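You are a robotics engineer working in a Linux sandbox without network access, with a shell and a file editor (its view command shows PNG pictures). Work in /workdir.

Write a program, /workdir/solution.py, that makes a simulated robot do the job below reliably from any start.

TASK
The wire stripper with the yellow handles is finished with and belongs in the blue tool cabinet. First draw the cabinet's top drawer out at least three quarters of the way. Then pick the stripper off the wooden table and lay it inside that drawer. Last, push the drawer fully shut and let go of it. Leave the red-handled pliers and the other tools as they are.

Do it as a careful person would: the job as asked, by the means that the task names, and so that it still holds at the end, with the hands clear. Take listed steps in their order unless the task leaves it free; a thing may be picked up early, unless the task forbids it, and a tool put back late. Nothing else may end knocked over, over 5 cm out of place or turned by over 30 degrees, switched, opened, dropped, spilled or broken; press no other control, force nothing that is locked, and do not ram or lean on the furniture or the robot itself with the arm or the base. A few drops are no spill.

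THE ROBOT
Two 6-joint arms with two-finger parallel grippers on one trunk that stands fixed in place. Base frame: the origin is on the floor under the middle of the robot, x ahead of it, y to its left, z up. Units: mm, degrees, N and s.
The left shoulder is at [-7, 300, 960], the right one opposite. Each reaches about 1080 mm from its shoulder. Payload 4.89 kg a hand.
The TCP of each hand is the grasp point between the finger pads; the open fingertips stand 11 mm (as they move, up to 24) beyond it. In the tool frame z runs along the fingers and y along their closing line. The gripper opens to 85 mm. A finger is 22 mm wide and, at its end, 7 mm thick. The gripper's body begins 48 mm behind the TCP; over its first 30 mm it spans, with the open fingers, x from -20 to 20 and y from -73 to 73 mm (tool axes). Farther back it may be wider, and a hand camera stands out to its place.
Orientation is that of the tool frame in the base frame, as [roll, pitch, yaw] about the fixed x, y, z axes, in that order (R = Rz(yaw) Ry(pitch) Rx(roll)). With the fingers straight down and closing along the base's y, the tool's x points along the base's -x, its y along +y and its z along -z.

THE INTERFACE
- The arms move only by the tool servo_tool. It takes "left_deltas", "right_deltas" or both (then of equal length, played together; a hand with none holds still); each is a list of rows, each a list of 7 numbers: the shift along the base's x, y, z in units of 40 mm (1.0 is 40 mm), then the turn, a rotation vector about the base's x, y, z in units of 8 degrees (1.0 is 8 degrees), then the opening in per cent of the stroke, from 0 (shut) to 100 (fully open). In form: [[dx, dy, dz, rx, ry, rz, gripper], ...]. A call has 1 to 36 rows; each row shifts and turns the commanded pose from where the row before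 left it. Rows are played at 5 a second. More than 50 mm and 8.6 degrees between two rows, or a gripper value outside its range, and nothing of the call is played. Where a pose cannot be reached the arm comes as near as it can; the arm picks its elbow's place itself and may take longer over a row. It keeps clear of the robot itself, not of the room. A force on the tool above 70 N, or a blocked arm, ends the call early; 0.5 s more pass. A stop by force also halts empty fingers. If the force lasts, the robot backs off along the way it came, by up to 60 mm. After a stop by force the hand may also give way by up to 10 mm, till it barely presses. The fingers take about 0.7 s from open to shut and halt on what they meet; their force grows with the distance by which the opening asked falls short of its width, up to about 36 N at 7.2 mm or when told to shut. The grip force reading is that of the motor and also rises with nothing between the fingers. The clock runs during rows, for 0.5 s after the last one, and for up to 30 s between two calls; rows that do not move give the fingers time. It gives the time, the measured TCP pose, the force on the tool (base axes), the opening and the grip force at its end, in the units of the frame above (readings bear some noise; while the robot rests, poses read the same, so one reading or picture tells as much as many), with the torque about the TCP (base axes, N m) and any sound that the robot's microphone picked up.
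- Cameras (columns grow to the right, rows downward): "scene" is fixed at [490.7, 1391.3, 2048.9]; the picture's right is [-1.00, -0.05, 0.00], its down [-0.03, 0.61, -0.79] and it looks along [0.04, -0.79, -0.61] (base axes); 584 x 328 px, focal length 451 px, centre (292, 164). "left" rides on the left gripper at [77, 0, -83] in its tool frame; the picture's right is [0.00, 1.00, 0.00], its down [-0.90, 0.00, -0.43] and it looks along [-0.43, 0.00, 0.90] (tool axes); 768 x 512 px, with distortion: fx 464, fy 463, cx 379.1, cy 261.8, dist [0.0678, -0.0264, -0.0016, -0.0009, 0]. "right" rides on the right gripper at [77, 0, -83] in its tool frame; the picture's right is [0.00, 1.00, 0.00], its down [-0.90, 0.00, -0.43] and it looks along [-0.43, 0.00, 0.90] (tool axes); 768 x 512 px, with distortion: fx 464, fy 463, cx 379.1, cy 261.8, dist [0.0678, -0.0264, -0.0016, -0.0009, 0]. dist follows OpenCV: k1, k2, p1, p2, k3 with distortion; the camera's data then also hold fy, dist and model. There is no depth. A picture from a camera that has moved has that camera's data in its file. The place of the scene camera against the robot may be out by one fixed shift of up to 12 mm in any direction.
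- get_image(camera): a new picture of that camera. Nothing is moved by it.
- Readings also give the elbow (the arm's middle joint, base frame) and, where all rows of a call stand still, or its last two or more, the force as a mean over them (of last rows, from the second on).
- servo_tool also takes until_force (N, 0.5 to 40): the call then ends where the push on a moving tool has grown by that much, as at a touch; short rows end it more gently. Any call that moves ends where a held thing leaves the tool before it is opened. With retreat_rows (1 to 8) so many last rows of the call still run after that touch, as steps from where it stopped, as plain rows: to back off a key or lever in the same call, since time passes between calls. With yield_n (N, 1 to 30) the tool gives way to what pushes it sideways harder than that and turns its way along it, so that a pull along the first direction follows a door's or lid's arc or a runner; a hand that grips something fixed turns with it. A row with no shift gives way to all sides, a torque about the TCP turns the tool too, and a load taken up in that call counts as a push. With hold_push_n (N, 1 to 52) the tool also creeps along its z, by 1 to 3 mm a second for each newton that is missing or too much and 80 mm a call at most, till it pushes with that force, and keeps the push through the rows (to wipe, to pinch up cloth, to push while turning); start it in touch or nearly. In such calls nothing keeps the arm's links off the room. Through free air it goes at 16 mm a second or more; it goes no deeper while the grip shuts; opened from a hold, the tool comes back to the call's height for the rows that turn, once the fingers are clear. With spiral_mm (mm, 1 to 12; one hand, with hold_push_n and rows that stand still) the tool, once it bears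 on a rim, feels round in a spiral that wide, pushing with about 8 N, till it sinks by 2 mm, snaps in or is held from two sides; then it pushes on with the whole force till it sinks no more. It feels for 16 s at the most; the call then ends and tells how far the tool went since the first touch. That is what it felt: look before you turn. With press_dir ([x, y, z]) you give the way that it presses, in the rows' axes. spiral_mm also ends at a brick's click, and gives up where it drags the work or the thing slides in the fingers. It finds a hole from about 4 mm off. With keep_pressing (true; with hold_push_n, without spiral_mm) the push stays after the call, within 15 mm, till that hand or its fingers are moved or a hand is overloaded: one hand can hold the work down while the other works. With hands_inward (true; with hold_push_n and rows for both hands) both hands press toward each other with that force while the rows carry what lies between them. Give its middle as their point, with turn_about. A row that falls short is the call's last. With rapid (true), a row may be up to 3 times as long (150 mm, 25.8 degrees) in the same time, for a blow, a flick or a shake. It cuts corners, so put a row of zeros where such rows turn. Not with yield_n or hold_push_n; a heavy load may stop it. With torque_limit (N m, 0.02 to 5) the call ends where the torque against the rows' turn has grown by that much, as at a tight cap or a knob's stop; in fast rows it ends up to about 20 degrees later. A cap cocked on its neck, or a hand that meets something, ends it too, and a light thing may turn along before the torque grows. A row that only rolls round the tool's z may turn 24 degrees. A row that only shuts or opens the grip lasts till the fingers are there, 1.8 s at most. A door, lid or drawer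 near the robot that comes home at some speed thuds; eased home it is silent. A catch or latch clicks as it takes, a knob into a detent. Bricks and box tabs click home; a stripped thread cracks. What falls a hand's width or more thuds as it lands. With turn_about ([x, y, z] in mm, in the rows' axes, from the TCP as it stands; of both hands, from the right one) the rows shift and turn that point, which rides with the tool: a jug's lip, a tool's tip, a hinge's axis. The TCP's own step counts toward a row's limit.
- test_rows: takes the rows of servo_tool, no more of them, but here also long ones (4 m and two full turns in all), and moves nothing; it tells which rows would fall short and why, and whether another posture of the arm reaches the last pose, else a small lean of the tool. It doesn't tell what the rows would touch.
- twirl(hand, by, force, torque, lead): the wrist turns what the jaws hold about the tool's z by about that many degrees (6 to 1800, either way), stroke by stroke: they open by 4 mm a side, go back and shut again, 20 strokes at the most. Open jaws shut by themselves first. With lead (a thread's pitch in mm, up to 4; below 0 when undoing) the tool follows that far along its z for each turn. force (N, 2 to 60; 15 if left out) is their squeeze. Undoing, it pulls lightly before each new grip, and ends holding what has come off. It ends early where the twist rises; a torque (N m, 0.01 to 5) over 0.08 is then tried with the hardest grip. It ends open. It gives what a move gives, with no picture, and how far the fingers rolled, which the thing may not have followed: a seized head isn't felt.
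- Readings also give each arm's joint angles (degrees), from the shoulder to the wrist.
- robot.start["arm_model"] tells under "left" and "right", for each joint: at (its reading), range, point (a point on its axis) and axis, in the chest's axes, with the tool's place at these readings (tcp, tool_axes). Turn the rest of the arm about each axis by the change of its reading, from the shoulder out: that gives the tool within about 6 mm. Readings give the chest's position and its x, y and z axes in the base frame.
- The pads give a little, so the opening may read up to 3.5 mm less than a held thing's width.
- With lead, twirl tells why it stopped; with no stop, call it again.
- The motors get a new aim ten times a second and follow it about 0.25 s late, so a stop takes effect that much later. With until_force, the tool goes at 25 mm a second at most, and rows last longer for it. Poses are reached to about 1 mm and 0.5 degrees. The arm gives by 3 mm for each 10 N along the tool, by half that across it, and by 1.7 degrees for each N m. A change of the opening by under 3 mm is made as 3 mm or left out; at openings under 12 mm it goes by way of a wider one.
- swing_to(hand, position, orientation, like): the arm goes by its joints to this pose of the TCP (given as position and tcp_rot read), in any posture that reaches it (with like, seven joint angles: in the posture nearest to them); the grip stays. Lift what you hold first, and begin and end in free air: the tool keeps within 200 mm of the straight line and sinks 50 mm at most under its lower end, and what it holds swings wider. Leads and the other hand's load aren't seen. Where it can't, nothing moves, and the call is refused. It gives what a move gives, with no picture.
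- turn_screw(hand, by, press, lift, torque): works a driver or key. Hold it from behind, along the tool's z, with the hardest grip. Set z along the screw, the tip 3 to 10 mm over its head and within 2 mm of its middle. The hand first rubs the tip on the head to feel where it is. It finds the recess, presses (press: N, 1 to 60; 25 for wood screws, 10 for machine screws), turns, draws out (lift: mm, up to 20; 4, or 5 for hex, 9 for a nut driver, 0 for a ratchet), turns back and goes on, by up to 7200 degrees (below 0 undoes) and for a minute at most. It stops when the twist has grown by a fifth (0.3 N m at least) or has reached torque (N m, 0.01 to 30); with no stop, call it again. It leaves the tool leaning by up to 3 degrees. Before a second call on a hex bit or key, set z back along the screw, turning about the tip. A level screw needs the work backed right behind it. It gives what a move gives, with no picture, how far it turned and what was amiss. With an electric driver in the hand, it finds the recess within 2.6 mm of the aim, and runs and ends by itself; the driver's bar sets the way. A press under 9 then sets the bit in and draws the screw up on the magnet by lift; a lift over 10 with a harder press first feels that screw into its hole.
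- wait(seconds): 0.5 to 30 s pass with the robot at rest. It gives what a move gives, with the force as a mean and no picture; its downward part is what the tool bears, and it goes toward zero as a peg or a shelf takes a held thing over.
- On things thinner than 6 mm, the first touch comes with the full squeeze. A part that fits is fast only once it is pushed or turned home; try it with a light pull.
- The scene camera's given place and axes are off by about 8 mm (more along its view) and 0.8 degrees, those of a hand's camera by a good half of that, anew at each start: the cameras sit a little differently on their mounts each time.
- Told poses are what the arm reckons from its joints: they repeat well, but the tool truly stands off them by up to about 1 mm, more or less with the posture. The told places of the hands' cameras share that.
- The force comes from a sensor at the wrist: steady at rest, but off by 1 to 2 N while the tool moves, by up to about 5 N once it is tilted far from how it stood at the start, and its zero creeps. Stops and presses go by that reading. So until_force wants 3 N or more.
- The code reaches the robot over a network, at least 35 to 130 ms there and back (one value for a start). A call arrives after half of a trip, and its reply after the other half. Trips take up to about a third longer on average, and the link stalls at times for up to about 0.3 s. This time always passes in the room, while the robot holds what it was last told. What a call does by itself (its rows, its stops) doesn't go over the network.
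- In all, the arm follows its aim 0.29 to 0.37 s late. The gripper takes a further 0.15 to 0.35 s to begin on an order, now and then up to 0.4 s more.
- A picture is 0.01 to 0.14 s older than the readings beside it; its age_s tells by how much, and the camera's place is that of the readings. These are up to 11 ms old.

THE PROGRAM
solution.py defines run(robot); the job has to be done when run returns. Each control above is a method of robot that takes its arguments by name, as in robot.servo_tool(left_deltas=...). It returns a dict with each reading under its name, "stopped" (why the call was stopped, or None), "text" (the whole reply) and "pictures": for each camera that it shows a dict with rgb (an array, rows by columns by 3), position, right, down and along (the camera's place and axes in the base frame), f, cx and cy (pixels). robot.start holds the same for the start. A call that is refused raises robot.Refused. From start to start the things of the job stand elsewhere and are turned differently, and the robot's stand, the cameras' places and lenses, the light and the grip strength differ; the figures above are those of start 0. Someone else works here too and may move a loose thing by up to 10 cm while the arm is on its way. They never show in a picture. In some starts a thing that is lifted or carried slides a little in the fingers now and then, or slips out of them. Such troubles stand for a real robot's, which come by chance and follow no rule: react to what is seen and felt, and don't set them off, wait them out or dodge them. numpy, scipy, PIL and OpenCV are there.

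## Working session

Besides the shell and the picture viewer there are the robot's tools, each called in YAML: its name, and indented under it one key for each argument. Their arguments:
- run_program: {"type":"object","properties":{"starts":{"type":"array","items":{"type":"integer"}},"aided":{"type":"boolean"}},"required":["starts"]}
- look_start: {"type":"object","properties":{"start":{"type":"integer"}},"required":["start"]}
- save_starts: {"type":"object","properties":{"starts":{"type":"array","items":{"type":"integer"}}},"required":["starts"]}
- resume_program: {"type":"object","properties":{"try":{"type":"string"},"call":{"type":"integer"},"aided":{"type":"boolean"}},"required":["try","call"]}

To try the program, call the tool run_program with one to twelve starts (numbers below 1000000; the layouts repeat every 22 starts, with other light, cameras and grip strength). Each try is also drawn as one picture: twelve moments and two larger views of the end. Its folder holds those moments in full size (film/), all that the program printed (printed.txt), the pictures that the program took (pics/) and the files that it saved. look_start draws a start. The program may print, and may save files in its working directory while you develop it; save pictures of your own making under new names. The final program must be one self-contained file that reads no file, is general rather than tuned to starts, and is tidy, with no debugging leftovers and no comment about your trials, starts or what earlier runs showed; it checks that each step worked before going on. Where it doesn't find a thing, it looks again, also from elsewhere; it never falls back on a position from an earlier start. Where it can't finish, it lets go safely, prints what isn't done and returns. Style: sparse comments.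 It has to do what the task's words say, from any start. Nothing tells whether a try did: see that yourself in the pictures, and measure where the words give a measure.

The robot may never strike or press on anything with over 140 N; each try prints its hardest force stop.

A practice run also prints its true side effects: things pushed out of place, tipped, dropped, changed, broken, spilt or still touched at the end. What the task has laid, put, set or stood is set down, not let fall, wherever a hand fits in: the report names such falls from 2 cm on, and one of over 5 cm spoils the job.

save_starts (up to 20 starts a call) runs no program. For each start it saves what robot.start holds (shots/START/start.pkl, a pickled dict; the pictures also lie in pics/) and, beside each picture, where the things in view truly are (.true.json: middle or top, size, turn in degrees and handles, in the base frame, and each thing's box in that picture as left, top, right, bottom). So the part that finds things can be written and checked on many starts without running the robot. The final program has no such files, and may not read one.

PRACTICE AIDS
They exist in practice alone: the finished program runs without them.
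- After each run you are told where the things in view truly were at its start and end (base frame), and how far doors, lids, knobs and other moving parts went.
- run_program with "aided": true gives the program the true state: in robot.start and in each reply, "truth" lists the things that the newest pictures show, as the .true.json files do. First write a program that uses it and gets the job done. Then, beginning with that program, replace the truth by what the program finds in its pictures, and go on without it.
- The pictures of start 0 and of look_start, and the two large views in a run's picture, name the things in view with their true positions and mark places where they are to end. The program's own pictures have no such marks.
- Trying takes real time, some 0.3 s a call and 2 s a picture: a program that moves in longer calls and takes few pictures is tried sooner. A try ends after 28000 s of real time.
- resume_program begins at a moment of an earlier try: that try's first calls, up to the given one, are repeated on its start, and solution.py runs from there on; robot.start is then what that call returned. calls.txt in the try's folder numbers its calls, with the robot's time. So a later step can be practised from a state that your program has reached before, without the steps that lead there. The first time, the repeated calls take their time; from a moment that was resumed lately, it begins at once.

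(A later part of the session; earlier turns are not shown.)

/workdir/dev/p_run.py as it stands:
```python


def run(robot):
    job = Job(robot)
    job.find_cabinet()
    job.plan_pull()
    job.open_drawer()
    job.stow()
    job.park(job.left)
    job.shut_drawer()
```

```bash
cd /workdir/dev; ls -la; cat build.sh; cat p_head.py p_kin.py p_cam.py
```

```text
total 20676
drwxr-xr-x 2 agent agent    4096 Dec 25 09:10 .
drwxr-xr-x 8 agent agent    4096 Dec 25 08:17 ..
-rw-r--r-- 1 agent agent    1614 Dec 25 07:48 base.py
-rwxr-xr-x 1 agent agent     218 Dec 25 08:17 build.sh
-rw-r--r-- 1 agent agent  738249 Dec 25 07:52 c14.png
-rw-r--r-- 1 agent agent  746772 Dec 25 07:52 c19.png
-rw-r--r-- 1 agent agent  722617 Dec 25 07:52 c20.png
-rw-r--r-- 1 agent agent  692522 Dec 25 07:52 c22.png
-rw-r--r-- 1 agent agent  771876 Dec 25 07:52 c25.png
-rw-r--r-- 1 agent agent  654641 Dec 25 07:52 c28.png
-rw-r--r-- 1 agent agent  637346 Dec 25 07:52 c33.png
-rw-r--r-- 1 agent agent  727040 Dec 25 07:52 c9.png
-rw-r--r-- 1 agent agent    2334 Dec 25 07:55 geo.py
-rw-r--r-- 1 agent agent    1178 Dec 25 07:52 kin.py
-rwxr-xr-x 1 agent agent     263 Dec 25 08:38 lg.sh
-rw-r--r-- 1 agent agent 1173363 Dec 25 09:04 m.png
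-rw-r--r-- 1 agent agent 4817825 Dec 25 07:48 m_left.png
-rw-r--r-- 1 agent agent 4338452 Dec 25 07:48 m_right.png
-rw-r--r-- 1 agent agent 4898630 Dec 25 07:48 m_scene.png
-rw-r--r-- 1 agent agent     760 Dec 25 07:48 mont.py
-rw-r--r-- 1 agent agent    5809 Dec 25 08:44 p_arm.py
-rw-r--r-- 1 agent agent    8322 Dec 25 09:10 p_cam.py
-rw-r--r-- 1 agent agent    1105 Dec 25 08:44 p_head.py
-rw-r--r-- 1 agent agent    6879 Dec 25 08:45 p_job1.py
-rw-r--r-- 1 agent agent    7762 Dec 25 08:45 p_job2.py
-rw-r--r-- 1 agent agent    5674 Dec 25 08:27 p_kin.py
-rw-r--r-- 1 agent agent     570 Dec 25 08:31 p_log.py
-rw-r--r-- 1 agent agent     164 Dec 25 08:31 p_run.py
-rw-r--r-- 1 agent agent    6113 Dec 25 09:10 p_see.py
-rw-r--r-- 1 agent agent   40511 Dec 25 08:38 sol_v1.py
-rw-r--r-- 1 agent agent   40766 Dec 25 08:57 sol_v2.py
-rw-r--r-- 1 agent agent    1229 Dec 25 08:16 t1.py
-rw-r--r-- 1 agent agent     495 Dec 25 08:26 t19.py
-rw-r--r-- 1 agent agent     845 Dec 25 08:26 t2.py
-rw-r--r-- 1 agent agent    1228 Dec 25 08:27 t3.py
-rw-r--r-- 1 agent agent     877 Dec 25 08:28 t4.py
-rw-r--r-- 1 agent agent    1860 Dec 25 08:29 t5.py
-rw-r--r-- 1 agent agent     821 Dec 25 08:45 t6.py
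-rw-r--r-- 1 agent agent    1077 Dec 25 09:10 t7.py
-rw-r--r-- 1 agent agent    1836 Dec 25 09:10 t_common.py
-rw-r--r-- 1 agent agent     950 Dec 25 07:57 t_kin.py
-rw-r--r-- 1 agent agent     630 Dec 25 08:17 t_plan.py
#!/bin/sh
cd /workdir/dev; cat p_head.py p_kin.py p_cam.py p_see.py p_arm.py p_job1.py p_job2.py p_log.py p_run.py > ../solution.py; python3 -m pyflakes ../solution.py 2>/dev/null; python3 -m py_compile ../solution.py
"""Put the yellow-handled wire stripper away in the top drawer of the blue tool cabinet."""
from contextlib import suppress
from itertools import combinations, product

import cv2
import numpy as np
from scipy.ndimage import binary_erosion, binary_opening, distance_transform_edt, label, median_filter
from scipy.optimize import minimize
from scipy.spatial.transform import Rotation

# Cabinet, in mm from the floor under the middle of the pulls' lips: inward, leftward, up.
FRONT, DEPTH, HALF_WIDTH, BOTTOM, TOP = 33.0, 490.0, 340.0, 133.0, 977.0
PULL_TOPS = (350.0, 553.0, 646.5, 740.0, 833.5, 927.0)
PULL_HALF, LIP = 290.0, 23.0
RIM = 10.0

TRAVEL, WALL, INSIDE_HALF, DRAWER_FLOOR = 375.0, 52.0, 294.0, 852.0
PULL_Z, DRAW = PULL_TOPS[-1] - LIP / 2, 308.0
TABLE_TOP, CLEAR_Z = 760.0, 1025.0
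STROKE = 85.0
CAMERA = np.array([77.0, 0.0, -83.0])
GRIP_LENGTH, GRIP_WIDTH, GRIP_RADIUS = 70.0, 14.0, 96.0
CELL = 2.0
GRIP_LEVEL, FINGER_REACH, AJAR = 8.0, 24.0, 30.0
FINGERS = np.array(list(product((-6, 6), (-22, -12, 12, 22), [0])), float)
KNUCKLES = np.array(list(product((-20, 20), (-56, 56), [0])), float)
UP = np.array([0.0, 0.0, 1.0])


def unit(v):
    v = np.asarray(v, float)
    return v / np.linalg.norm(v)


def heading(deg):
    return np.array([np.cos(np.radians(deg)), np.sin(np.radians(deg)), 0.0])


def wrap(deg):
    return (deg + 180.0) % 360.0 - 180.0


def turn(axis, deg):
    return Rotation.from_rotvec(unit(axis) * np.radians(deg)).as_matrix()


def tool_frame(z, x):
    z = unit(z)
    x = unit(x - z * (x @ z))
    return np.column_stack([x, np.cross(z, x), z])


def facing(yaw, tilt=0.0):
    """Fingers down, leaning by tilt toward yaw; the camera looks toward yaw."""
    t = np.radians(tilt)
    return tool_frame(heading(yaw) * np.sin(t) - UP * np.cos(t), -heading(yaw) * np.cos(t) - UP * np.sin(t))


class Kinematics:
    """Closed-form inverse kinematics of one arm, and spheres that wrap its links."""

    def __init__(self, start, hand):
        model = start["arm_model"][hand]
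        chest = np.array(start["chest position"])
        joints = [0, 1, 3, 4, 5, 6]
        points = np.vstack([np.array(model["point"])[joints], model["tcp"]]) + chest
        axes = np.array(model["axis"])[joints]
        for i, angle in enumerate(np.array(model["at"])[joints]):
            back = turn(axes[i], -angle)
            points[i + 1:] = (points[i + 1:] - points[i]) @ back.T + points[i]
            axes[i + 1:] = axes[i + 1:] @ back.T
        self.limits = np.array(model["range"])[joints]
        self.base = points[0]
        self.side = np.sign(points[1, 1] - points[0, 1])
        self.shoulder_out = abs(points[1, 1] - points[0, 1])
        self.wrist_out = abs(points[4, 1] - points[0, 1])
        self.upper = points[2, 2] - points[1, 2]
        self.fore = points[3, 2] - points[2, 2]
        self.wrist = points[5, 0] - points[4, 0]
        self.tool = abs(points[6, 1] - points[4, 1])

    def solve(self, p, R, flip=False):
        """Joint angles for a tool pose, with the wrist over or flipped; None if out of reach."""
        x, z = R[:, 0], R[:, 2]
        d = p - self.tool * z - self.base
        rho = np.hypot(d[0], d[1])
        if rho < self.wrist_out + 40:
            return None
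        yaw = np.degrees(np.arctan2(d[1], d[0]) - self.side * np.arcsin(self.wrist_out / rho))
        ahead, across = heading(yaw), heading(yaw + 90)
        sign = -1 if flip else 1
        a = sign * np.cross(z, across)
        if np.linalg.norm(a) < 0.05:
            return None
        a = unit(a)
        r, h = (d - self.wrist * a) @ ahead, d[2] - self.wrist * a[2]
        c = (r * r + h * h - self.upper ** 2 - self.fore ** 2) / (2 * self.upper * self.fore)
        if abs(c) > 1:
            return None
        bend = np.arccos(c)
        lift = np.arctan2(r, h) - np.arctan2(self.fore * np.sin(bend), self.upper + self.fore * c)
        pitch = np.degrees(lift + bend - np.arctan2(-a[2], a @ ahead))
        sweep = sign * np.arccos(np.clip(self.side * (z @ across), -1, 1))
        roll = np.arctan2(self.side * (np.cross(x, a) @ z), -a @ x)
        return np.array([wrap(self.side * yaw), np.degrees(lift), np.degrees(bend),
                         (pitch + 76) % 360 - 76, np.degrees(sweep), np.degrees(roll)])

    def slack(self, q):
        """Degrees left to a joint's end or to a folded or straight elbow or wrist."""
        return min((q - self.limits[:, 0]).min(), (self.limits[:, 1] - q).min(),
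                   157 - q[2], q[2] - 15, abs(q[4]) - 10, 2 * (154 - abs(q[4])))

    def spheres(self, q):
        """Centres and radii, from the shoulder to the hand's camera."""
        ahead, across = heading(self.side * q[0]), heading(self.side * q[0] + 90)
        out = self.side * across
        lift, fore, pitch, sweep, roll = np.radians([q[1], q[1] + q[2], q[1] + q[2] - q[3], q[4], self.side * q[5]])
        elbow = self.base + self.upper * (np.sin(lift) * ahead + np.cos(lift) * UP)
        fore_end = elbow + self.fore * (np.sin(fore) * ahead + np.cos(fore) * UP)
        knuckle = fore_end + self.wrist_out * out
        a = np.cos(pitch) * ahead - np.sin(pitch) * UP
        w = knuckle + self.wrist * a
        z = np.cos(sweep) * out + np.sin(sweep) * np.cross(across, a)
        x = -np.cos(roll) * a - np.sin(roll) * np.cross(z, a)
        p = w + self.tool * z
        housing = (self.shoulder_out + 10) * out
        links = [(self.base, self.base + housing, 62, 3),
                 (self.base + self.shoulder_out * out, elbow + self.shoulder_out * out, 52, 7),
                 (elbow, elbow + housing, 62, 3),
                 (elbow, fore_end, 45, 8),
                 (fore_end - 15 * out, knuckle, 44, 4),
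                 (knuckle - 15 * a, w, 44, 3),
                 (w - 15 * z, p - 115 * z, 42, 4),
                 (p + 80 * x - 88 * z, p - 48 * x - 105 * z, 24, 2)]
        return (np.vstack([np.linspace(u, v, n) for u, v, _, n in links]),
                np.concatenate([[radius] * n for _, _, radius, n in links]))


def gap_to_box(spheres, low, high):
    centres, radii = spheres
    d = np.maximum(np.array(low) - centres, centres - np.array(high))
    return (np.linalg.norm(d.clip(0), axis=1) + d.max(1).clip(None, 0) - radii).min()


def gap_between(a, b):
    return (np.linalg.norm(a[0][:, None] - b[0], axis=2) - a[1][:, None] - b[1]).min()


def gap_to_robot(spheres, other_arm):
    centres, radii = spheres
    head = np.vstack([np.linspace([-56, 0, 800], [-35, 0, 1450], 18), [-10, 0, 1560]]), np.array([40] * 18 + [110])
    return min(gap_to_box((centres[3:], radii[3:]), [-115, -560, 0], [185, 560, 800]),
               gap_between(spheres, head), gap_between(spheres, other_arm),
               gap_between((centres[25:], radii[25:]), (centres[:10], radii[:10])))


def tone(rgb):
    """From 0 for red to nearly 1 for yellow."""
    return (rgb[..., 1] - rgb[..., 2]) / (abs(rgb[..., 0] - rgb[..., 2]) + 6)


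class View:
    """A picture without lens distortion, and the camera that took it."""

    def __init__(self, picture, shift=(0.0, 0.0, 0.0)):
        self.K = np.array([[picture["f"], 0, picture["cx"]],
                           [0, picture.get("fy", picture["f"]), picture["cy"]], [0, 0, 1.0]])
        rgb = np.ascontiguousarray(picture["rgb"])
        if picture.get("dist") is not None:
            rgb = cv2.undistort(rgb, self.K, np.array(picture["dist"], float))
        self.rgb = rgb.astype(np.float32)
        strength = (self.rgb[..., 0] - self.rgb[..., 2]) / (self.rgb[..., 0] + 30)
        self.yellow = np.clip((tone(self.rgb) - 0.66) / 0.1, 0, 1) * np.clip((strength - 0.2) / 0.1, 0, 1)
        self.axes = np.array([picture["right"], picture["down"], picture["along"]], float)
        self.position = np.array(picture["position"], float) + np.asarray(shift) @ self.axes

    def project(self, points):
        q = (points - self.position) @ self.axes.T
        return q[..., :2] / np.maximum(q[..., 2:], 20.0) * np.diag(self.K)[:2] + self.K[:2, 2]

    def rays(self, pixels):
        flat = (np.asarray(pixels, float) - self.K[:2, 2]) / np.diag(self.K)[:2]
        return flat @ self.axes[:2] + self.axes[2]

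    def on_level(self, pixels, z):
        rays = self.rays(pixels)
        return self.position + rays * (z - self.position[2]) / np.minimum(rays[..., 2:], -1e-3)

    def sample(self, points, image=None):
        """Pixel values at a grid of places; zero outside the picture."""
        uv = self.project(points).astype(np.float32)
        return cv2.remap(self.rgb if image is None else image, uv[..., 0], uv[..., 1], cv2.INTER_LINEAR)


def mount_error(view, tcp, R):
    """Shift of a hand camera, in its own axes, from where the grey sides of the open fingers show."""
    side, middle, tip, heel = 11.0, 46.75, 7.3, -27.5
    ys, zs = np.arange(-70, 70, 0.1), np.arange(-40, 22, 0.2)
    Z, Y = np.meshgrid(zs, ys, indexing="ij")
    grey = np.log(view.sample(tcp + np.stack([np.full_like(Y, side), Y, Z], -1) @ R.T).mean(2) + 10)
    profile = grey[(zs > -19) & (zs < -7)].mean(0)
    rise = np.roll(profile, -4) - np.roll(profile, 4)
    strip = np.roll(rise, 25) - np.roll(rise, -26)
    columns = [np.argmax(np.where(abs(ys - s * middle) < 16, strip, -9)) for s in (-1, 1)]
    scale = (ys[columns[1]] - ys[columns[0]]) / (2 * middle)
    if strip[columns].min() < 0.5 or abs(scale - 1) > 0.25:
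        return np.zeros(3)
    ends = np.zeros(len(zs))
    length = round((tip - heel) * scale / 0.2)
    for column, s in zip(columns, (-1, 1)):
        pad = grey[:, column - s * 40 - 8:column - s * 40 + 8].mean(1)
        metal = grey[:, column - 12:column + 12].mean(1)
        ends += np.clip(np.roll(pad, -3) - np.roll(pad, 3), 0, 0.8)
        ends += np.roll(np.clip(np.roll(metal, -2) - np.roll(metal, 2), 0, 0.4), length)
    seen_tip = zs[np.argmax(np.where(abs(zs - tip) < 11, ends, -9))]
    x, y, z = R.T @ (view.position - tcp)
    error = np.array([(x - side) * (1 / scale - 1), -y - (ys[columns].mean() - y) / scale,
                      tip - z - (seen_tip - z) / scale])
    return view.axes @ R @ error


def box_corners(x0, x1, y0, y1, z0, z1):
    return list(product((x0, x1), (y0, y1), (z0, z1)))


class Cabinet:
    def __init__(self, x, y, yaw):
        self.origin, self.yaw = np.array([x, y, 0.0]), yaw
        self.axes = np.column_stack([heading(yaw), heading(yaw + 90), UP])
        self.inward = self.axes[:, 0]

    def to_base(self, points):
        return self.origin + np.asarray(points, float) @ self.axes.T

    def to_local(self, points):
        return (points - self.origin) @ self.axes

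    def blue_parts(self, view, shape, scale, slide=0.0):
        """The pixels of a view, reduced by scale, that would show blue paint."""
        top = PULL_TOPS[-1]
        parts = [(box_corners(0, FRONT, -PULL_HALF, PULL_HALF, z - LIP, z), 0) for z in PULL_TOPS[:-1]]
        if slide > 0:
            parts += [(box_corners(FRONT - slide, FRONT, -302, 302, DRAWER_FLOOR, top - 8), 0),
                      (box_corners(FRONT - slide, WALL - slide, -316, 316, top - 1, top), 1),
                      (box_corners(FRONT - slide, FRONT - slide, -316, 316, top - 90, top), 1)]
        parts.append((box_corners(-slide, -slide, -PULL_HALF, PULL_HALF, top - LIP, top), 0))
        parts.append((box_corners(-slide, FRONT - slide, -PULL_HALF, PULL_HALF, top - 3, top), 0))
        body = [(box_corners(FRONT, DEPTH, -HALF_WIDTH, HALF_WIDTH, BOTTOM, TOP), 1),
                (box_corners(FRONT + RIM, DEPTH - RIM, RIM - HALF_WIDTH, HALF_WIDTH - RIM, TOP, TOP), 0)]
        parts = body + parts if self.to_local(view.position)[0] < FRONT else parts + body
        pixels = (view.project(self.to_base([corners for corners, _ in parts])) + 0.5) * scale - 0.5
        mask = np.zeros(shape, np.uint8)
        for corners, (_, paint) in zip(np.round(pixels * 16).astype(np.int32), parts):
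            cv2.fillConvexPoly(mask, cv2.convexHull(corners), paint, cv2.LINE_8, 4)
        return mask


def blue_evidence(view, scale):
    """1 for blue, below 0 for another colour, 0 where it is too dark to tell."""
    rgb = cv2.GaussianBlur(view.rgb, (0, 0), 0.7)
    blue = np.clip(((rgb[..., 2] - rgb[..., 0]) / (rgb[..., 2] + rgb[..., 0] + 8) - 0.22) / 0.18, 0, 1)
    lit = np.clip((rgb.max(2) - 20) / 40, 0, 1)
    return cv2.resize(blue - 0.6 * (1 - blue) * lit, None, fx=scale, fy=scale, interpolation=cv2.INTER_AREA)


def blue_match(cabinet, views, evidence, scale, slide=0.0):
    return sum(float((cabinet.blue_parts(v, e.shape, scale, slide) * e).sum()) for v, e in zip(views, evidence))


def rough_cabinets(views, evidence, scale):
    """Poses on a grid at which most rays through blue pixels meet the cabinet's body."""
    origins, rays = [], []
    for view, e in zip(views, evidence):
        pixels = np.argwhere(e > 0.7)[:, ::-1]
        pixels = pixels[::len(pixels) // 80 + 1]
        rays.append(view.rays((pixels + 0.5) / scale - 0.5))
        origins.append(np.tile(view.position, (len(pixels), 1)))
    origins, rays = np.vstack(origins), np.vstack(rays)
    places = np.array(list(product(range(0, 1250, 30), range(-1000, 1001, 30), [0])), float)
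    low, high = np.array([FRONT - 20, -HALF_WIDTH - 20, BOTTOM]), np.array([DEPTH + 20, HALF_WIDTH + 20, TOP])
    poses, hits = [], []
    for yaw in np.arange(-105, 106, 7.5):
        cabinet = Cabinet(0, 0, yaw)
        near = places[places @ cabinet.inward > 350]
        start = cabinet.to_local(origins)[None] - cabinet.to_local(near)[:, None]
        along = rays @ cabinet.axes + 1e-9
        a, b = (low - start) / along, (high - start) / along
        enter = np.minimum(a, b).max(2)
        entry = start + enter[..., None] * along
        on_mat = (entry[..., 2] > TOP - 1) & (entry > low + 60)[..., :2].all(2) & (entry < high - 60)[..., :2].all(2)
        hits.append(((enter < np.maximum(a, b).min(2)) & (enter > 0) & ~on_mat).sum(1))
        poses.append(np.column_stack([near[:, :2], np.full(len(near), yaw)]))
    return np.vstack(poses)[np.argsort(-np.concatenate(hits))[:400]]


def fit_cabinet(views):
    """The cabinet whose blue parts match the views best, and the share of blue that it explains."""
    def refine(pose, scale, step):
        def cost(p):
            return -blue_match(Cabinet(*p), views, evidence[scale], scale)
        simplex = np.vstack([pose, pose + np.diag([step, step, step / 6])])
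        return minimize(cost, pose, method="Nelder-Mead",
                        options=dict(initial_simplex=simplex, xatol=step / 60, fatol=np.inf, maxfev=150))

    evidence = {scale: [blue_evidence(view, scale) for view in views] for scale in (0.25, 1.0)}
    total = sum(e.clip(0).sum() for e in evidence[1.0])
    if total < 2000:
        return None, 0.0
    poses = sorted(rough_cabinets(views, evidence[0.25], 0.25),
                   key=lambda p: -blue_match(Cabinet(*p), views, evidence[0.25], 0.25))
    best = min((refine(pose, 0.25, 25) for pose in poses[:12]), key=lambda fit: fit.fun)
    for step in (10, 4):
        best = refine(best.x, 1.0, step)
    return Cabinet(*best.x), -best.fun / total
```

```bash
cd /workdir/dev; cat p_see.py p_arm.py
```

```text
def patch(xs, ys, z=0.0):
    return np.stack([*np.meshgrid(xs, ys, indexing="ij"), np.full((len(xs), len(ys)), z)], -1)


def square(half):
    span = np.arange(-half, half + 1, CELL)
    return patch(span, span)


def grip_kernel(yaw):
    """Weights on a small square that answer with 1 to a yellow grip and with 0 to an even ground."""
    along, across = (abs(square(48) @ heading(yaw + angle)) for angle in (0, 90))
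    outside = np.maximum(along - GRIP_LENGTH / 2, across - GRIP_WIDTH / 2)
    core, ring = outside < 0, (outside >= 0) & (outside < 8)
    kernel = cv2.GaussianBlur(core / core.sum() - ring / ring.sum(), (0, 0), 1.0)
    return kernel / kernel[core].sum()


def fit_grip(views, middle, way):
    """Score, middle and direction of the nearest yellow grip. One view leaves its height and slope as given."""
    kernel = grip_kernel(0)[:, 14:-14]
    offsets = square(48)[:, 14:-14, :2]
    side = unit(np.cross(UP, way))

    def pose(change):
        x, y, yaw, z, slope = np.pad(change, (0, 5 - len(change)))
        return middle + [x, y, z], unit(way + (yaw * side + slope * np.cross(way, side)) / 35)

    def cost(change):
        at, along = pose(change)
        return -np.mean([(view.sample(at + offsets @ [along, unit(np.cross(along, at - view.position))], view.yellow)
                          * kernel).sum() for view in views])

    change = np.zeros(3 if len(views) == 1 else 5)
    for step in (7, 3):
        simplex = np.vstack([change, change + step * np.eye(len(change))])
        change = minimize(cost, change, method="Nelder-Mead", options=dict(initial_simplex=simplex, xatol=0.1)).x
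    return (-cost(change), *pose(change))


def find_grips(views, centre, half):
    """Middle and direction of each yellow grip over a level square, best first."""
    places, yaws = centre + square(half), range(0, 180, 10)
    heights = [0] if len(views) == 1 else range(0, 110, 15)
    yellows = [np.min([view.sample(places + z * UP, view.yellow) for view in views], 0) for z in heights]
    poses = list(product(heights, yaws))
    scores = np.array([cv2.filter2D(yellow, -1, grip_kernel(yaw), borderType=cv2.BORDER_CONSTANT)
                       for yellow in yellows for yaw in yaws])
    best, fits = scores.max(0), []
    while best.max() > 0.2 and len(fits) < 10:
        row, column = np.unravel_index(best.argmax(), best.shape)
        z, yaw = poses[scores[:, row, column].argmax()]
        fits.append(fit_grip(views, places[row, column] + z * UP, heading(yaw)))
        offsets = places - places[row, column]
        best[(abs(offsets @ heading(yaw)) < 50) & (abs(offsets @ heading(yaw + 90)) < 14)] = 0
    grips = []
    for score, middle, way in sorted(fits, key=lambda fit: -fit[0]):
        DBG('fit', score * 100, middle, way * 100)
        if score > 0.5 and all(np.linalg.norm(middle - other) > 15 for other, _ in grips):
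            grips.append((middle, way))
    return grips


class Stripper:
    """Two grips that point away from one pivot."""

    def __init__(self, grips):
        self.middles, self.ways = (np.array(part) for part in zip(*grips))
        pivots = self.middles - GRIP_RADIUS * self.ways
        self.pivot, self.misfit = pivots.mean(0), np.linalg.norm(pivots[0] - pivots[1])
        self.centre = (self.pivot + self.middles.sum(0)) / 3
        ends = self.middles + (GRIP_LENGTH - GRIP_WIDTH) / 2 * self.ways
        self.arms = np.array([np.linspace(self.pivot - 22 * way, end, 14) for way, end in zip(self.ways, ends)])
        self.spine = self.arms.reshape(-1, 3)


def find_stripper(views, centre, half):
    pairs = [Stripper([(a, s * u), (b, t * v)])
             for (a, u), (b, v) in combinations(find_grips(views, centre, half), 2)
             for s, t in product((1, -1), repeat=2)]
    return min((s for s in pairs if s.misfit < 30 and -0.55 < s.ways[0] @ s.ways[1] < 0.99),
               key=lambda s: s.misfit, default=None)


class Clutter:
    """Distances on a level grid to the cells that anything but the stripper takes."""

    def __init__(self, view, places, taken, stripper):
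        if stripper:
            spine = view.on_level(view.project(stripper.spine), places[0, 0, 2])
            taken = taken & (np.linalg.norm(places[..., None, :] - spine, axis=-1).min(-1) > 13)
        self.places = places
        self.steps = np.array([places[1, 0], places[0, 1]]) - places[0, 0]
        self.distance = CELL * distance_transform_edt(~np.pad(taken, 1, constant_values=True)) - CELL / 2

    def room(self, points):
        cells = np.round((points - self.places[0, 0]) @ self.steps.T / CELL ** 2).astype(int) + 1
        return self.distance[tuple(np.moveaxis(cells.clip(0, np.array(self.distance.shape) - 1), -1, 0))]


def table_clutter(view, stripper):
    """Whatever is not wood-coloured, as far as the table top goes."""
    places = stripper.centre + square(180)
    rgb = view.sample(places)
    glow = np.where(abs(tone(rgb) - 0.47) < 0.23, rgb[..., 0] - rgb[..., 2], 0)
    wood = binary_opening(glow >= 0.5 * np.percentile(glow, 90), iterations=2)
    top = np.zeros(wood.shape, np.uint8)
    cv2.fillConvexPoly(top, cv2.convexHull(cv2.findNonZero(wood.astype(np.uint8))), 1)
    return Clutter(view, places, binary_erosion(top, iterations=2) & ~wood, stripper)


def drawer_clutter(view, cabinet, slide, stripper):
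    """Whatever differs from the floor to its sides and is larger than a stain, and all that is not seen."""
    places = cabinet.to_base(patch(np.arange(WALL - slide, 0, CELL), np.arange(-INSIDE_HALF, INSIDE_HALF, CELL),
                                   DRAWER_FLOOR + 12))
    light = np.log(median_filter(view.sample(places, cv2.GaussianBlur(view.rgb, (0, 0), 0.8)), (5, 5, 1)) + 8)
    contrast = light - median_filter(light, (1, 75, 1))
    taken = ((contrast > 0.28) | (contrast < -0.6)).any(2)
    taken[:5] = False
    labels, _ = label(taken)
    taken &= np.bincount(labels.ravel())[labels] * CELL ** 2 > 200
    unseen = view.sample(places, np.ones(view.rgb.shape[:2], np.float32)) < 0.5
    unseen[:5] = False
    return Clutter(view, places, taken | unseen, stripper)


class Trouble(Exception):
    """A step did not work."""


class OutOfReach(Trouble):
    """A move was not begun."""


def eased(distance, step):
    """Shares of a way, one a row, that gather speed and lose it again."""
    rows = 1
    while True:
        speeds = np.minimum(np.minimum(np.arange(rows) + 0.7, np.arange(rows)[::-1] + 0.7) / 3, 1)
        if speeds.sum() * step >= distance:
            return np.cumsum(speeds) / speeds.sum()
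        rows += 1


class Arm:
    def __init__(self, robot, hand, readings):
        self.robot, self.hand, self.readings = robot, hand, readings
        self.kin = Kinematics(robot.start, hand)
        self.opening = 100.0
        self.shift = mount_error(View(robot.start["pictures"][hand]), self.p, self.R)
        self.rest = np.array([370.0, -self.kin.side * 500, 1300.0]), facing(0)

    def read(self, name):
        return np.array(self.readings[f"{self.hand}_{name}"], float)

    @property
    def p(self):
        return self.read("position")

    @property
    def R(self):
        return Rotation.from_euler("xyz", self.read("tcp_rot"), degrees=True).as_matrix()

    @property
    def q(self):
        return np.delete(self.read("joint angles"), 2)

    @property
    def gap(self):
        return float(self.read("finger_gap"))

    def look(self):
        return View(self.robot.get_image(camera=self.hand)["pictures"][self.hand], self.shift)

    def play(self, shifts, turns=None, **options):
        """Plays rows of shifts (mm) and turns (degrees); returns why they stopped, or None."""
        turns = np.zeros_like(shifts) if turns is None else turns
        rows = np.column_stack([shifts / 40, turns / 8, np.full(len(shifts), self.opening)]).tolist()
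        for i in range(0, len(rows), 36):
            reply = self.robot.servo_tool(**{f"{self.hand}_deltas": rows[i:i + 36]}, **options)
            self.readings.update(reply)
            LOG(self, options, reply)
            if reply["stopped"]:
                return reply["stopped"]
        return None

    def slide(self, way, step, **options):
        """Shifts the commanded pose, so that it also serves in contact."""
        shares = np.diff(eased(np.linalg.norm(way), step), prepend=0)
        return self.play(np.outer(shares, way), **options)

    def feel(self, way, force, step=4.0):
        rows = int(np.linalg.norm(way) / step) + 1
        return self.play(np.tile(way / rows, (rows, 1)), until_force=force)

    def lower(self, z, force):
        """Feels its way down to z, the last part slowly."""
        return (self.p[2] > z + 20 and self.feel((z + 16 - self.p[2]) * UP, force)
                or self.feel((z - self.p[2]) * UP, force, 1.5))

    def grip(self, width):
        self.opening = float(np.clip(100 * width / STROKE, 0, 100))
        return self.play(np.zeros((4, 3)))

    def route(self, p, R, step):
        """Poses along a straight line, rolling the way round that the wrist allows."""
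        p0, R0 = self.p, self.R
        lean = Rotation.align_vectors([R[:, 2]], [R0[:, 2]])[0]
        x, y, _ = (lean.as_matrix() @ R0).T @ R[:, 0]
        short = np.arctan2(y, x)
        for roll in (short, short - np.copysign(2 * np.pi, short)):
            angle = np.degrees(np.hypot(roll, lean.magnitude()))
            shares = eased(max(np.linalg.norm(p - p0), angle * max(6.0, step / 8)), step)
            poses = [(p0 + t * (p - p0), Rotation.from_rotvec(t * lean.as_rotvec()) * Rotation.from_matrix(R0)
                      * Rotation.from_rotvec(t * roll * UP)) for t in [0, *shares]]
            qs = [self.kin.solve(at, turned.as_matrix(), self.q[4] < 0) for at, turned in poses]
            if all(q is not None and self.kin.slack(q) > -1 for q in qs[1:]) and qs[0] is not None:
                if np.abs(np.diff(qs, axis=0)).max() < 60:
                    return poses
        raise OutOfReach(f"the {self.hand} hand has no straight way to {np.round(p)}")

    def go(self, p, R=None, step=45.0):
        poses = self.route(np.asarray(p, float), self.R if R is None else R, step)
        turns = [(b * a.inv()).as_rotvec(degrees=True) for (_, a), (_, b) in zip(poses, poses[1:])]
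        stopped = self.play(np.diff([at for at, _ in poses], axis=0), np.array(turns))
        if stopped or np.linalg.norm(self.p - p) > 8:
            raise Trouble(f"the {self.hand} hand did not get to {np.round(p)}: {stopped}")

    def over(self, p, R, z):
        """The highest place over p, up to z, that the hand reaches with ease."""
        for height in np.arange(z, p[2], -20):
            q = self.kin.solve(np.array([*p[:2], height]), R, self.q[4] < 0)
            if q is not None and self.kin.slack(q) > 5:
                return np.array([*p[:2], height])
        return p

    def rise(self, z, step=45.0):
        top = self.over(self.p, self.R, z)
        if top[2] > self.p[2] + 8:
            self.go(top, step=step)

    def travel(self, p, R, step=45.0):
        """Up, across and down."""
        level = max(CLEAR_Z, self.p[2] - 100, p[2] - 100)
        self.rise(level, step)
        top = self.over(p, R, level)
        self.go(top, R, step)
        if top[2] > p[2]:
            self.go(p, R, step)

    def swing(self, p, R, flip):
        q = self.kin.solve(p, R, flip)
        if q is None:
            return False
        try:
            reply = self.robot.swing_to(hand=self.hand, position=p.tolist(), like=np.insert(q, 2, 0).tolist(),
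                                        orientation=Rotation.from_matrix(R).as_euler("xyz", degrees=True).tolist())
        except self.robot.Refused as e:
            print('REFUSED', e)
            return False
        self.readings.update(reply)
        LOG(self, 'swing', reply)
        return not reply["stopped"] and np.linalg.norm(self.p - p) < 8 and (self.q[4] < 0) == flip
```

```bash
cd /workdir/dev; cat p_job1.py p_job2.py p_log.py p_run.py
```

```text
class Job:
    def __init__(self, robot):
        self.robot = robot
        readings = dict(robot.start)
        self.left, self.right = Arm(robot, "left", readings), Arm(robot, "right", readings)
        self.cabinet = None
        self.slide = 0.0
        self.last_seen, self.missed = [], []
        self.puller = self.pull_grip = self.pull_R = None

    def room(self, arm, p, R, flip=False, slide=None):
        """Least clearance in mm of an arm at a pose, with joint slack counted in; the other arm rests."""
        q = arm.kin.solve(p, R, flip)
        if q is None:
            return -np.inf
        other = self.right if arm is self.left else self.left
        spheres = arm.kin.spheres(q)
        local = self.cabinet.to_local(spheres[0]), spheres[1]
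        slide = self.slide if slide is None else slide
        return min(3 * arm.kin.slack(q), gap_to_robot(spheres, other.kin.spheres(other.kin.solve(*other.rest))),
                   2 * gap_to_box(local, [0, -HALF_WIDTH, 0], [DEPTH, HALF_WIDTH, TOP]),
                   2 * gap_to_box(local, [-slide, -320, DRAWER_FLOOR - 20], [0, 320, PULL_TOPS[-1]]))

    def park(self, arm):
        if arm.q[4] > 0:
            arm.travel(*arm.rest)
            return
        for height in (1200, 1280):
            arm.rise(height)
            for lower in (0, 80):
                if arm.swing(arm.rest[0] - lower * UP, arm.rest[1], False):
                    return
        raise Trouble(f"the {arm.hand} arm cannot turn its wrist back")

    def view_pose(self, arm, target, distance, yaw):
        """A free pose whose camera sees the target from that far, above the fingers in the picture."""
        for tilt, skew in sorted(product((0, 10, 20, 30), range(-60, 61, 20)), key=lambda c: 3 * c[0] + abs(c[1])):
            R = facing(yaw + skew, tilt)
            p = target - R @ (distance * unit([-0.33, 0, 1]) + CAMERA)
            if self.room(arm, p, R) > 30:
                return p, R
        raise OutOfReach(f"the {arm.hand} hand cannot look at {np.round(target)}")

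    def look_at(self, target, distance):
        arm = self.left
        arm.travel(*self.view_pose(arm, target, distance, self.cabinet.yaw))
        return arm.look()

    def find_cabinet(self):
        pictures = self.robot.start["pictures"]
        views = [View(pictures["scene"])] + [View(pictures[a.hand], a.shift) for a in (self.left, self.right)]
        self.cabinet, share = fit_cabinet(views)
        self.park(self.right)
        for yaw in (0, 45, -45):
            if share > 0.3:
                break
            self.left.rise(1250)
            self.left.go([450, 150, 1250], facing(yaw, 15))
            views.append(self.left.look())
            self.cabinet, share = fit_cabinet(views)
        if share <= 0.3:
            raise Trouble("the cabinet was not found")
        views.append(self.look_at(self.cabinet.to_base([35, 120, PULL_Z]), 430))
        self.cabinet, share = fit_cabinet(views)
        DBG('cab', self.cabinet.origin, self.cabinet.yaw, share)
        self.park(self.left)

    def plan_pull(self):
        """The arm, the place along the pull and the level hand that leave most room all the way out."""
        def score(plan):
            arm, along, skew, side = plan
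            R = self.level_hand(skew, side)
            worst = np.inf
            for inward, slide in ((8, 0), (-DRAW - 32, DRAW), (8 - DRAW, DRAW), (8 - DRAW / 2, DRAW / 2), (-55, 0)):
                worst = min(worst, self.room(arm, self.cabinet.to_base([inward, along, PULL_Z]), R, True, slide))
                if worst < 0:
                    return worst
            for inward in (-55, -DRAW - 32):
                worst = min(worst, 2 * self.room(arm, self.cabinet.to_base([inward, along, 1200]), R, True))
            return min(worst, 55) - 0.5 * abs(skew) - 0.02 * abs(along)

        best = max(product((self.right, self.left), range(-240, 241, 60), range(-30, 31, 10), (1, -1)), key=score)
        DBG('plan', best[0].hand, best[1:], score(best))
        if score(best) < -10:
            raise Trouble("no arm can draw the drawer out")
        self.puller, along, skew, side = best
        self.pull_grip = self.cabinet.to_base([8, along, PULL_Z])
        self.pull_R = self.level_hand(skew, side)

    def level_hand(self, skew, side):
        return tool_frame(heading(self.cabinet.yaw + skew), side * heading(self.cabinet.yaw + skew + 90))

    def face_pull(self, back):
        """Brings the open hand before the pull, that far from where it will grip."""
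        arm = self.puller
        before = self.pull_grip - (self.slide + back) * self.cabinet.inward
        arm.opening = 65.0
        if not any(arm.swing(np.array([*before[:2], z]), self.pull_R, True) for z in (1200, 1280, 1130)):
            raise Trouble("the arm cannot turn its wrist toward the drawer")
        arm.go(before, self.pull_R)

    def clamp_pull(self):
        arm = self.puller
        arm.grip(0)
        arm.play(np.zeros((3, 3)), yield_n=4)
        return abs(arm.gap - LIP) < 5

    def leave_pull(self):
        arm = self.puller
        arm.grip(55)
        arm.go(arm.p - 40 * self.cabinet.inward, step=20)
        self.park(arm)

    def open_drawer(self):
        arm, inward = self.puller, self.cabinet.inward
        self.face_pull(60)
        if not arm.feel(85 * inward, 5):
            raise Trouble("the fingers did not meet the drawer's front")
        reach = max((arm.p + arm.R @ [x, 0, 20] - self.cabinet.origin) @ inward for x in (-9, 9))
        DBG('touch', reach - FRONT)
        if abs(reach - FRONT) > 18:
            raise Trouble("the drawer's front is not where it was seen")
        self.cabinet.origin += (reach - FRONT) * inward
        arm.slide(-6 * inward, 6)
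        if not self.clamp_pull():
            raise Trouble("the fingers did not close on the pull")
        self.pull_grip = arm.p
        arm.slide(-25 * inward, 4, yield_n=6)
        arm.slide((25 - DRAW) * inward, 16, yield_n=6)
        way = self.pull_grip - arm.p
        self.slide = float(way @ inward)
        grip = self.cabinet.to_local(self.pull_grip)
        self.cabinet = Cabinet(0, 0, np.degrees(np.arctan2(way[1], way[0])))
        self.cabinet.origin = self.pull_grip - self.cabinet.to_base(grip)
        DBG('pulled', way, np.degrees(np.arctan2(way[1], way[0])))
        self.leave_pull()

    def shut_drawer(self):
        arm, inward = self.puller, self.cabinet.inward
        self.face_pull(40)
        arm.go(self.pull_grip - self.slide * inward, self.pull_R, step=12)
        if not self.clamp_pull():
            raise Trouble("the fingers did not close on the pull")
        arm.slide((self.slide - 25) * inward, 16, yield_n=6, until_force=25)
        arm.feel(40 * inward, 28, 2.5)
        self.slide = float((self.pull_grip - arm.p) @ inward)
        DBG('shut', self.slide)
        self.leave_pull()

    def room_in_drawer(self, points):
        local = self.cabinet.to_local(points)
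        return np.minimum(local[..., 0] - (WALL - self.slide), INSIDE_HALF - abs(local[..., 1]))

    def search_drawer(self):
        target = self.cabinet.to_base([168 - self.slide, 150, DRAWER_FLOOR + GRIP_LEVEL])
        view = self.look_at(target, 350)
        stripper = find_stripper(view, target, 300)
        if stripper and self.room_in_drawer(stripper.centre) < 0:
            stripper = None
        return stripper, drawer_clutter(view, self.cabinet, self.slide, stripper)

    def table_places(self):
        """Where to look: where the stripper last lay, where the room's camera sees a grip, then all round."""
        yield from self.last_seen[-1:]
        ahead = np.array([500, 300, TABLE_TOP + GRIP_LEVEL])
        scene = View(self.robot.get_image(camera="scene")["pictures"]["scene"])
        yield from [middle for middle, _ in find_grips(scene, ahead, 600)[:2]]
        for inward, leftward in product((-80, 120, -250), (HALF_WIDTH + 220, HALF_WIDTH + 420)):
            yield self.cabinet.to_base([inward, leftward, ahead[2]])

    def search_table(self):
        for target in self.table_places():
            try:
                stripper = find_stripper(self.look_at(target, 540), target, 400)
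                if stripper:
                    view = self.look_at(stripper.centre, 380)
                    stripper = find_stripper(view, stripper.centre, 260)
            except OutOfReach:
                continue
            if stripper:
                self.last_seen.append(stripper.centre)
                return stripper, table_clutter(view, stripper)
        raise Trouble("the stripper was not found")

    def plan_rest(self, spine, floor):
        """Room and hand pose at which a stripper, given in the tool's frame, lies freest on the drawer's floor."""
        arm = self.left
        spots = floor.places[::2, ::2].reshape(-1, 3)
        spots = spots[(floor.room(spots) > 15) & (self.cabinet.to_local(spots)[:, 0] < -90)]
        spots[:, 2] = DRAWER_FLOOR + FINGER_REACH + 1
        far = np.linalg.norm(spots - arm.kin.base, axis=1)
        poses = []
        for yaw in range(0, 360, 5):
            R = facing(self.cabinet.yaw + yaw)
            room = np.minimum(floor.room(spots[:, None] + np.vstack([spine, FINGERS]) @ R.T).min(1) - GRIP_WIDTH / 2,
                              self.room_in_drawer(spots[:, None] + KNUCKLES @ R.T).min(1) + 4)
            scores = np.minimum(room, 20) - 0.05 * far
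            poses += [(scores[i], room[i], spots[i], R) for i in np.argsort(-scores)[:8]]
        for _, room, p, R in sorted(poses, key=lambda pose: -pose[0]):
            if min(self.room(arm, at, R) for at in (p, np.array([*p[:2], CLEAR_Z]))) > 12:
                return room, p, R
        return -np.inf, None, None

    def plan_grasp(self, stripper, clutter, floor):
        """The place on a grip and the way round that leave most room, here and in the drawer."""
        arm, plans = self.left, []
        for i, sign in product((0, 1), (1, -1)):
            middle, way = stripper.middles[i], stripper.ways[i]
            R = tool_frame(-UP, sign * way)
            other_arm = np.split(stripper.spine(), 2)[1 - i]
            options = []
            for along in range(-18, 19, 6):
                p = middle + along * way + (FINGER_REACH + 1 - GRIP_LEVEL) * UP
                fingers = p + FINGERS @ R.T
                room = min(clutter.room(fingers).min(),
                           np.linalg.norm(fingers[:, None, :2] - other_arm[:, :2], axis=2).min() - GRIP_WIDTH / 2)
                if min(self.room(arm, p + up * UP, R) for up in (0, 150)) > 5:
                    tried = sum(np.linalg.norm(p - miss) < 10 for miss in self.missed)
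                    options.append((3 * min(room, 9) - 0.15 * along - 15 * tried, p))
            if options:
                score, p = max(options, key=lambda option: option[0])
                room, rest, rest_R = self.plan_rest((stripper.spine() - p) @ R, floor)
                DBG('option', i, sign, score, float(room), self.cabinet.to_local(p))
                if room > -GRIP_WIDTH:
                    roll = abs(arm.kin.solve(p, R)[5] - arm.kin.solve(rest, rest_R)[5])
                    aside = max(self.cabinet.to_local(p)[1] - HALF_WIDTH - 250, 0)
                    plans.append((score + min(room, 12) - 0.02 * roll - 0.3 * aside, i, p, R))
        if not plans:
            raise Trouble("the hand has no room to move the stripper into the drawer")
        return max(plans, key=lambda plan: plan[0])[1:]

    def grip_near(self, middle, way, distance, degrees):
        """The grip that the hand's camera sees about there, if any."""
        for seen, along in find_grips(self.left.look(), middle, 90):
            DBG('grip', (seen - middle) @ self.left.R, float(np.degrees(np.arcsin(np.cross(way, along)[2]))))
            if np.linalg.norm(seen - middle) < distance and abs(along @ way) > np.cos(np.radians(degrees)):
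                return seen, along * np.sign(along @ way)
        return None

    def pick(self, stripper, clutter, floor):
        """Takes the stripper by a grip; returns that grip and the spine in the tool's frame, or None."""
        arm = self.left
        i, p, R = self.plan_grasp(stripper, clutter, floor)
        middle, way = stripper.middles[i], stripper.ways[i]
        held = (middle - p) @ R, way @ R, (stripper.spine() - p) @ R
        arm.opening = 100 * AJAR / STROKE
        arm.travel(p + 110 * UP, R)
        arm.go(p + 55 * UP, R, 15)
        seen = self.grip_near(middle, way, 10, 8)
        if seen is None:
            return None
        R = tool_frame(-UP, seen[1] * np.sign(way @ R[:, 0]))
        p = seen[0] - R @ held[0]
        arm.go(p + 55 * UP, R, 15)
        if arm.lower(p[2] - 7, 4):
            arm.slide(2.5 * UP, 3)
        else:
            arm.slide(6 * UP, 3)
        arm.grip(0)
        DBG('gripped', arm.p - p, arm.gap)
        if abs(arm.gap - GRIP_WIDTH + 1.5) > 3.5:
            self.missed.append(p)
            return None
        return held

    def lay(self, held, floor):
        arm = self.left
        middle, way, spine = held
        _, p, R = self.plan_rest(spine, floor)
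        arm.go(arm.p + 40 * UP, step=8)
        self.grip_near(arm.p + arm.R @ middle, arm.R @ way, 40, 20)
        over = np.array([*p[:2], CLEAR_Z])
        with suppress(OutOfReach):
            arm.travel(over, arm.R, 30)
        arm.travel(over, R, 15)
        arm.go(p + 95 * UP, R, 20)
        self.grip_near(arm.p + arm.R @ middle, arm.R @ way, 40, 20)
        arm.lower(p[2] - 8, 8)
        DBG('down', arm.p - p, self.cabinet.to_local(p), arm.gap)

    def let_go(self):
        arm = self.left
        arm.grip(AJAR)
        arm.slide(50 * UP, 12)

    def stow(self):
        laid = False
        for _ in range(6):
            stripper, floor = self.search_drawer()
            if stripper:
                DBG('in drawer', self.room_in_drawer(stripper.spine()).min(), floor.room(stripper.spine()).min(), stripper.misfit)
            if laid and stripper and self.room_in_drawer(stripper.spine()).min() > 0:
                return
            stripper, clutter = (stripper, floor) if stripper else self.search_table()
            laid = False
            try:
                held = self.pick(stripper, clutter, floor)
                if held:
                    self.lay(held, floor)
                    laid = True
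            except Trouble as trouble:
                print('trouble', trouble, self.left.gap)
                if self.left.opening == 0 and self.left.gap > 5:
                    raise
            self.let_go()
        raise Trouble("the stripper is not in the drawer")


LOGF = open('log.txt', 'w')
def LOG(arm, options, reply):
    print(f"t{reply['time']} {arm.hand[0]} {np.round(arm.p, 1).tolist()} {arm.read('tcp_rot').tolist()} F{arm.read('contact_force').tolist()} g{arm.gap} q{arm.q.round().astype(int).tolist()} {options or ''} {(reply['stopped'] or '')[:130]}",
          *[l for l in reply['text'].split('\n') if not l.startswith(('left', 'right', 'time', 'chest', 'stopped'))], file=LOGF, flush=True)

def DBG(*a):
    print('#', *[np.round(x, 1) if isinstance(x, (float, np.ndarray)) else x for x in a], file=LOGF, flush=True)


def run(robot):
    job = Job(robot)
    job.find_cabinet()
    job.plan_pull()
    job.open_drawer()
    job.stow()
    job.park(job.left)
    job.shut_drawer()
```

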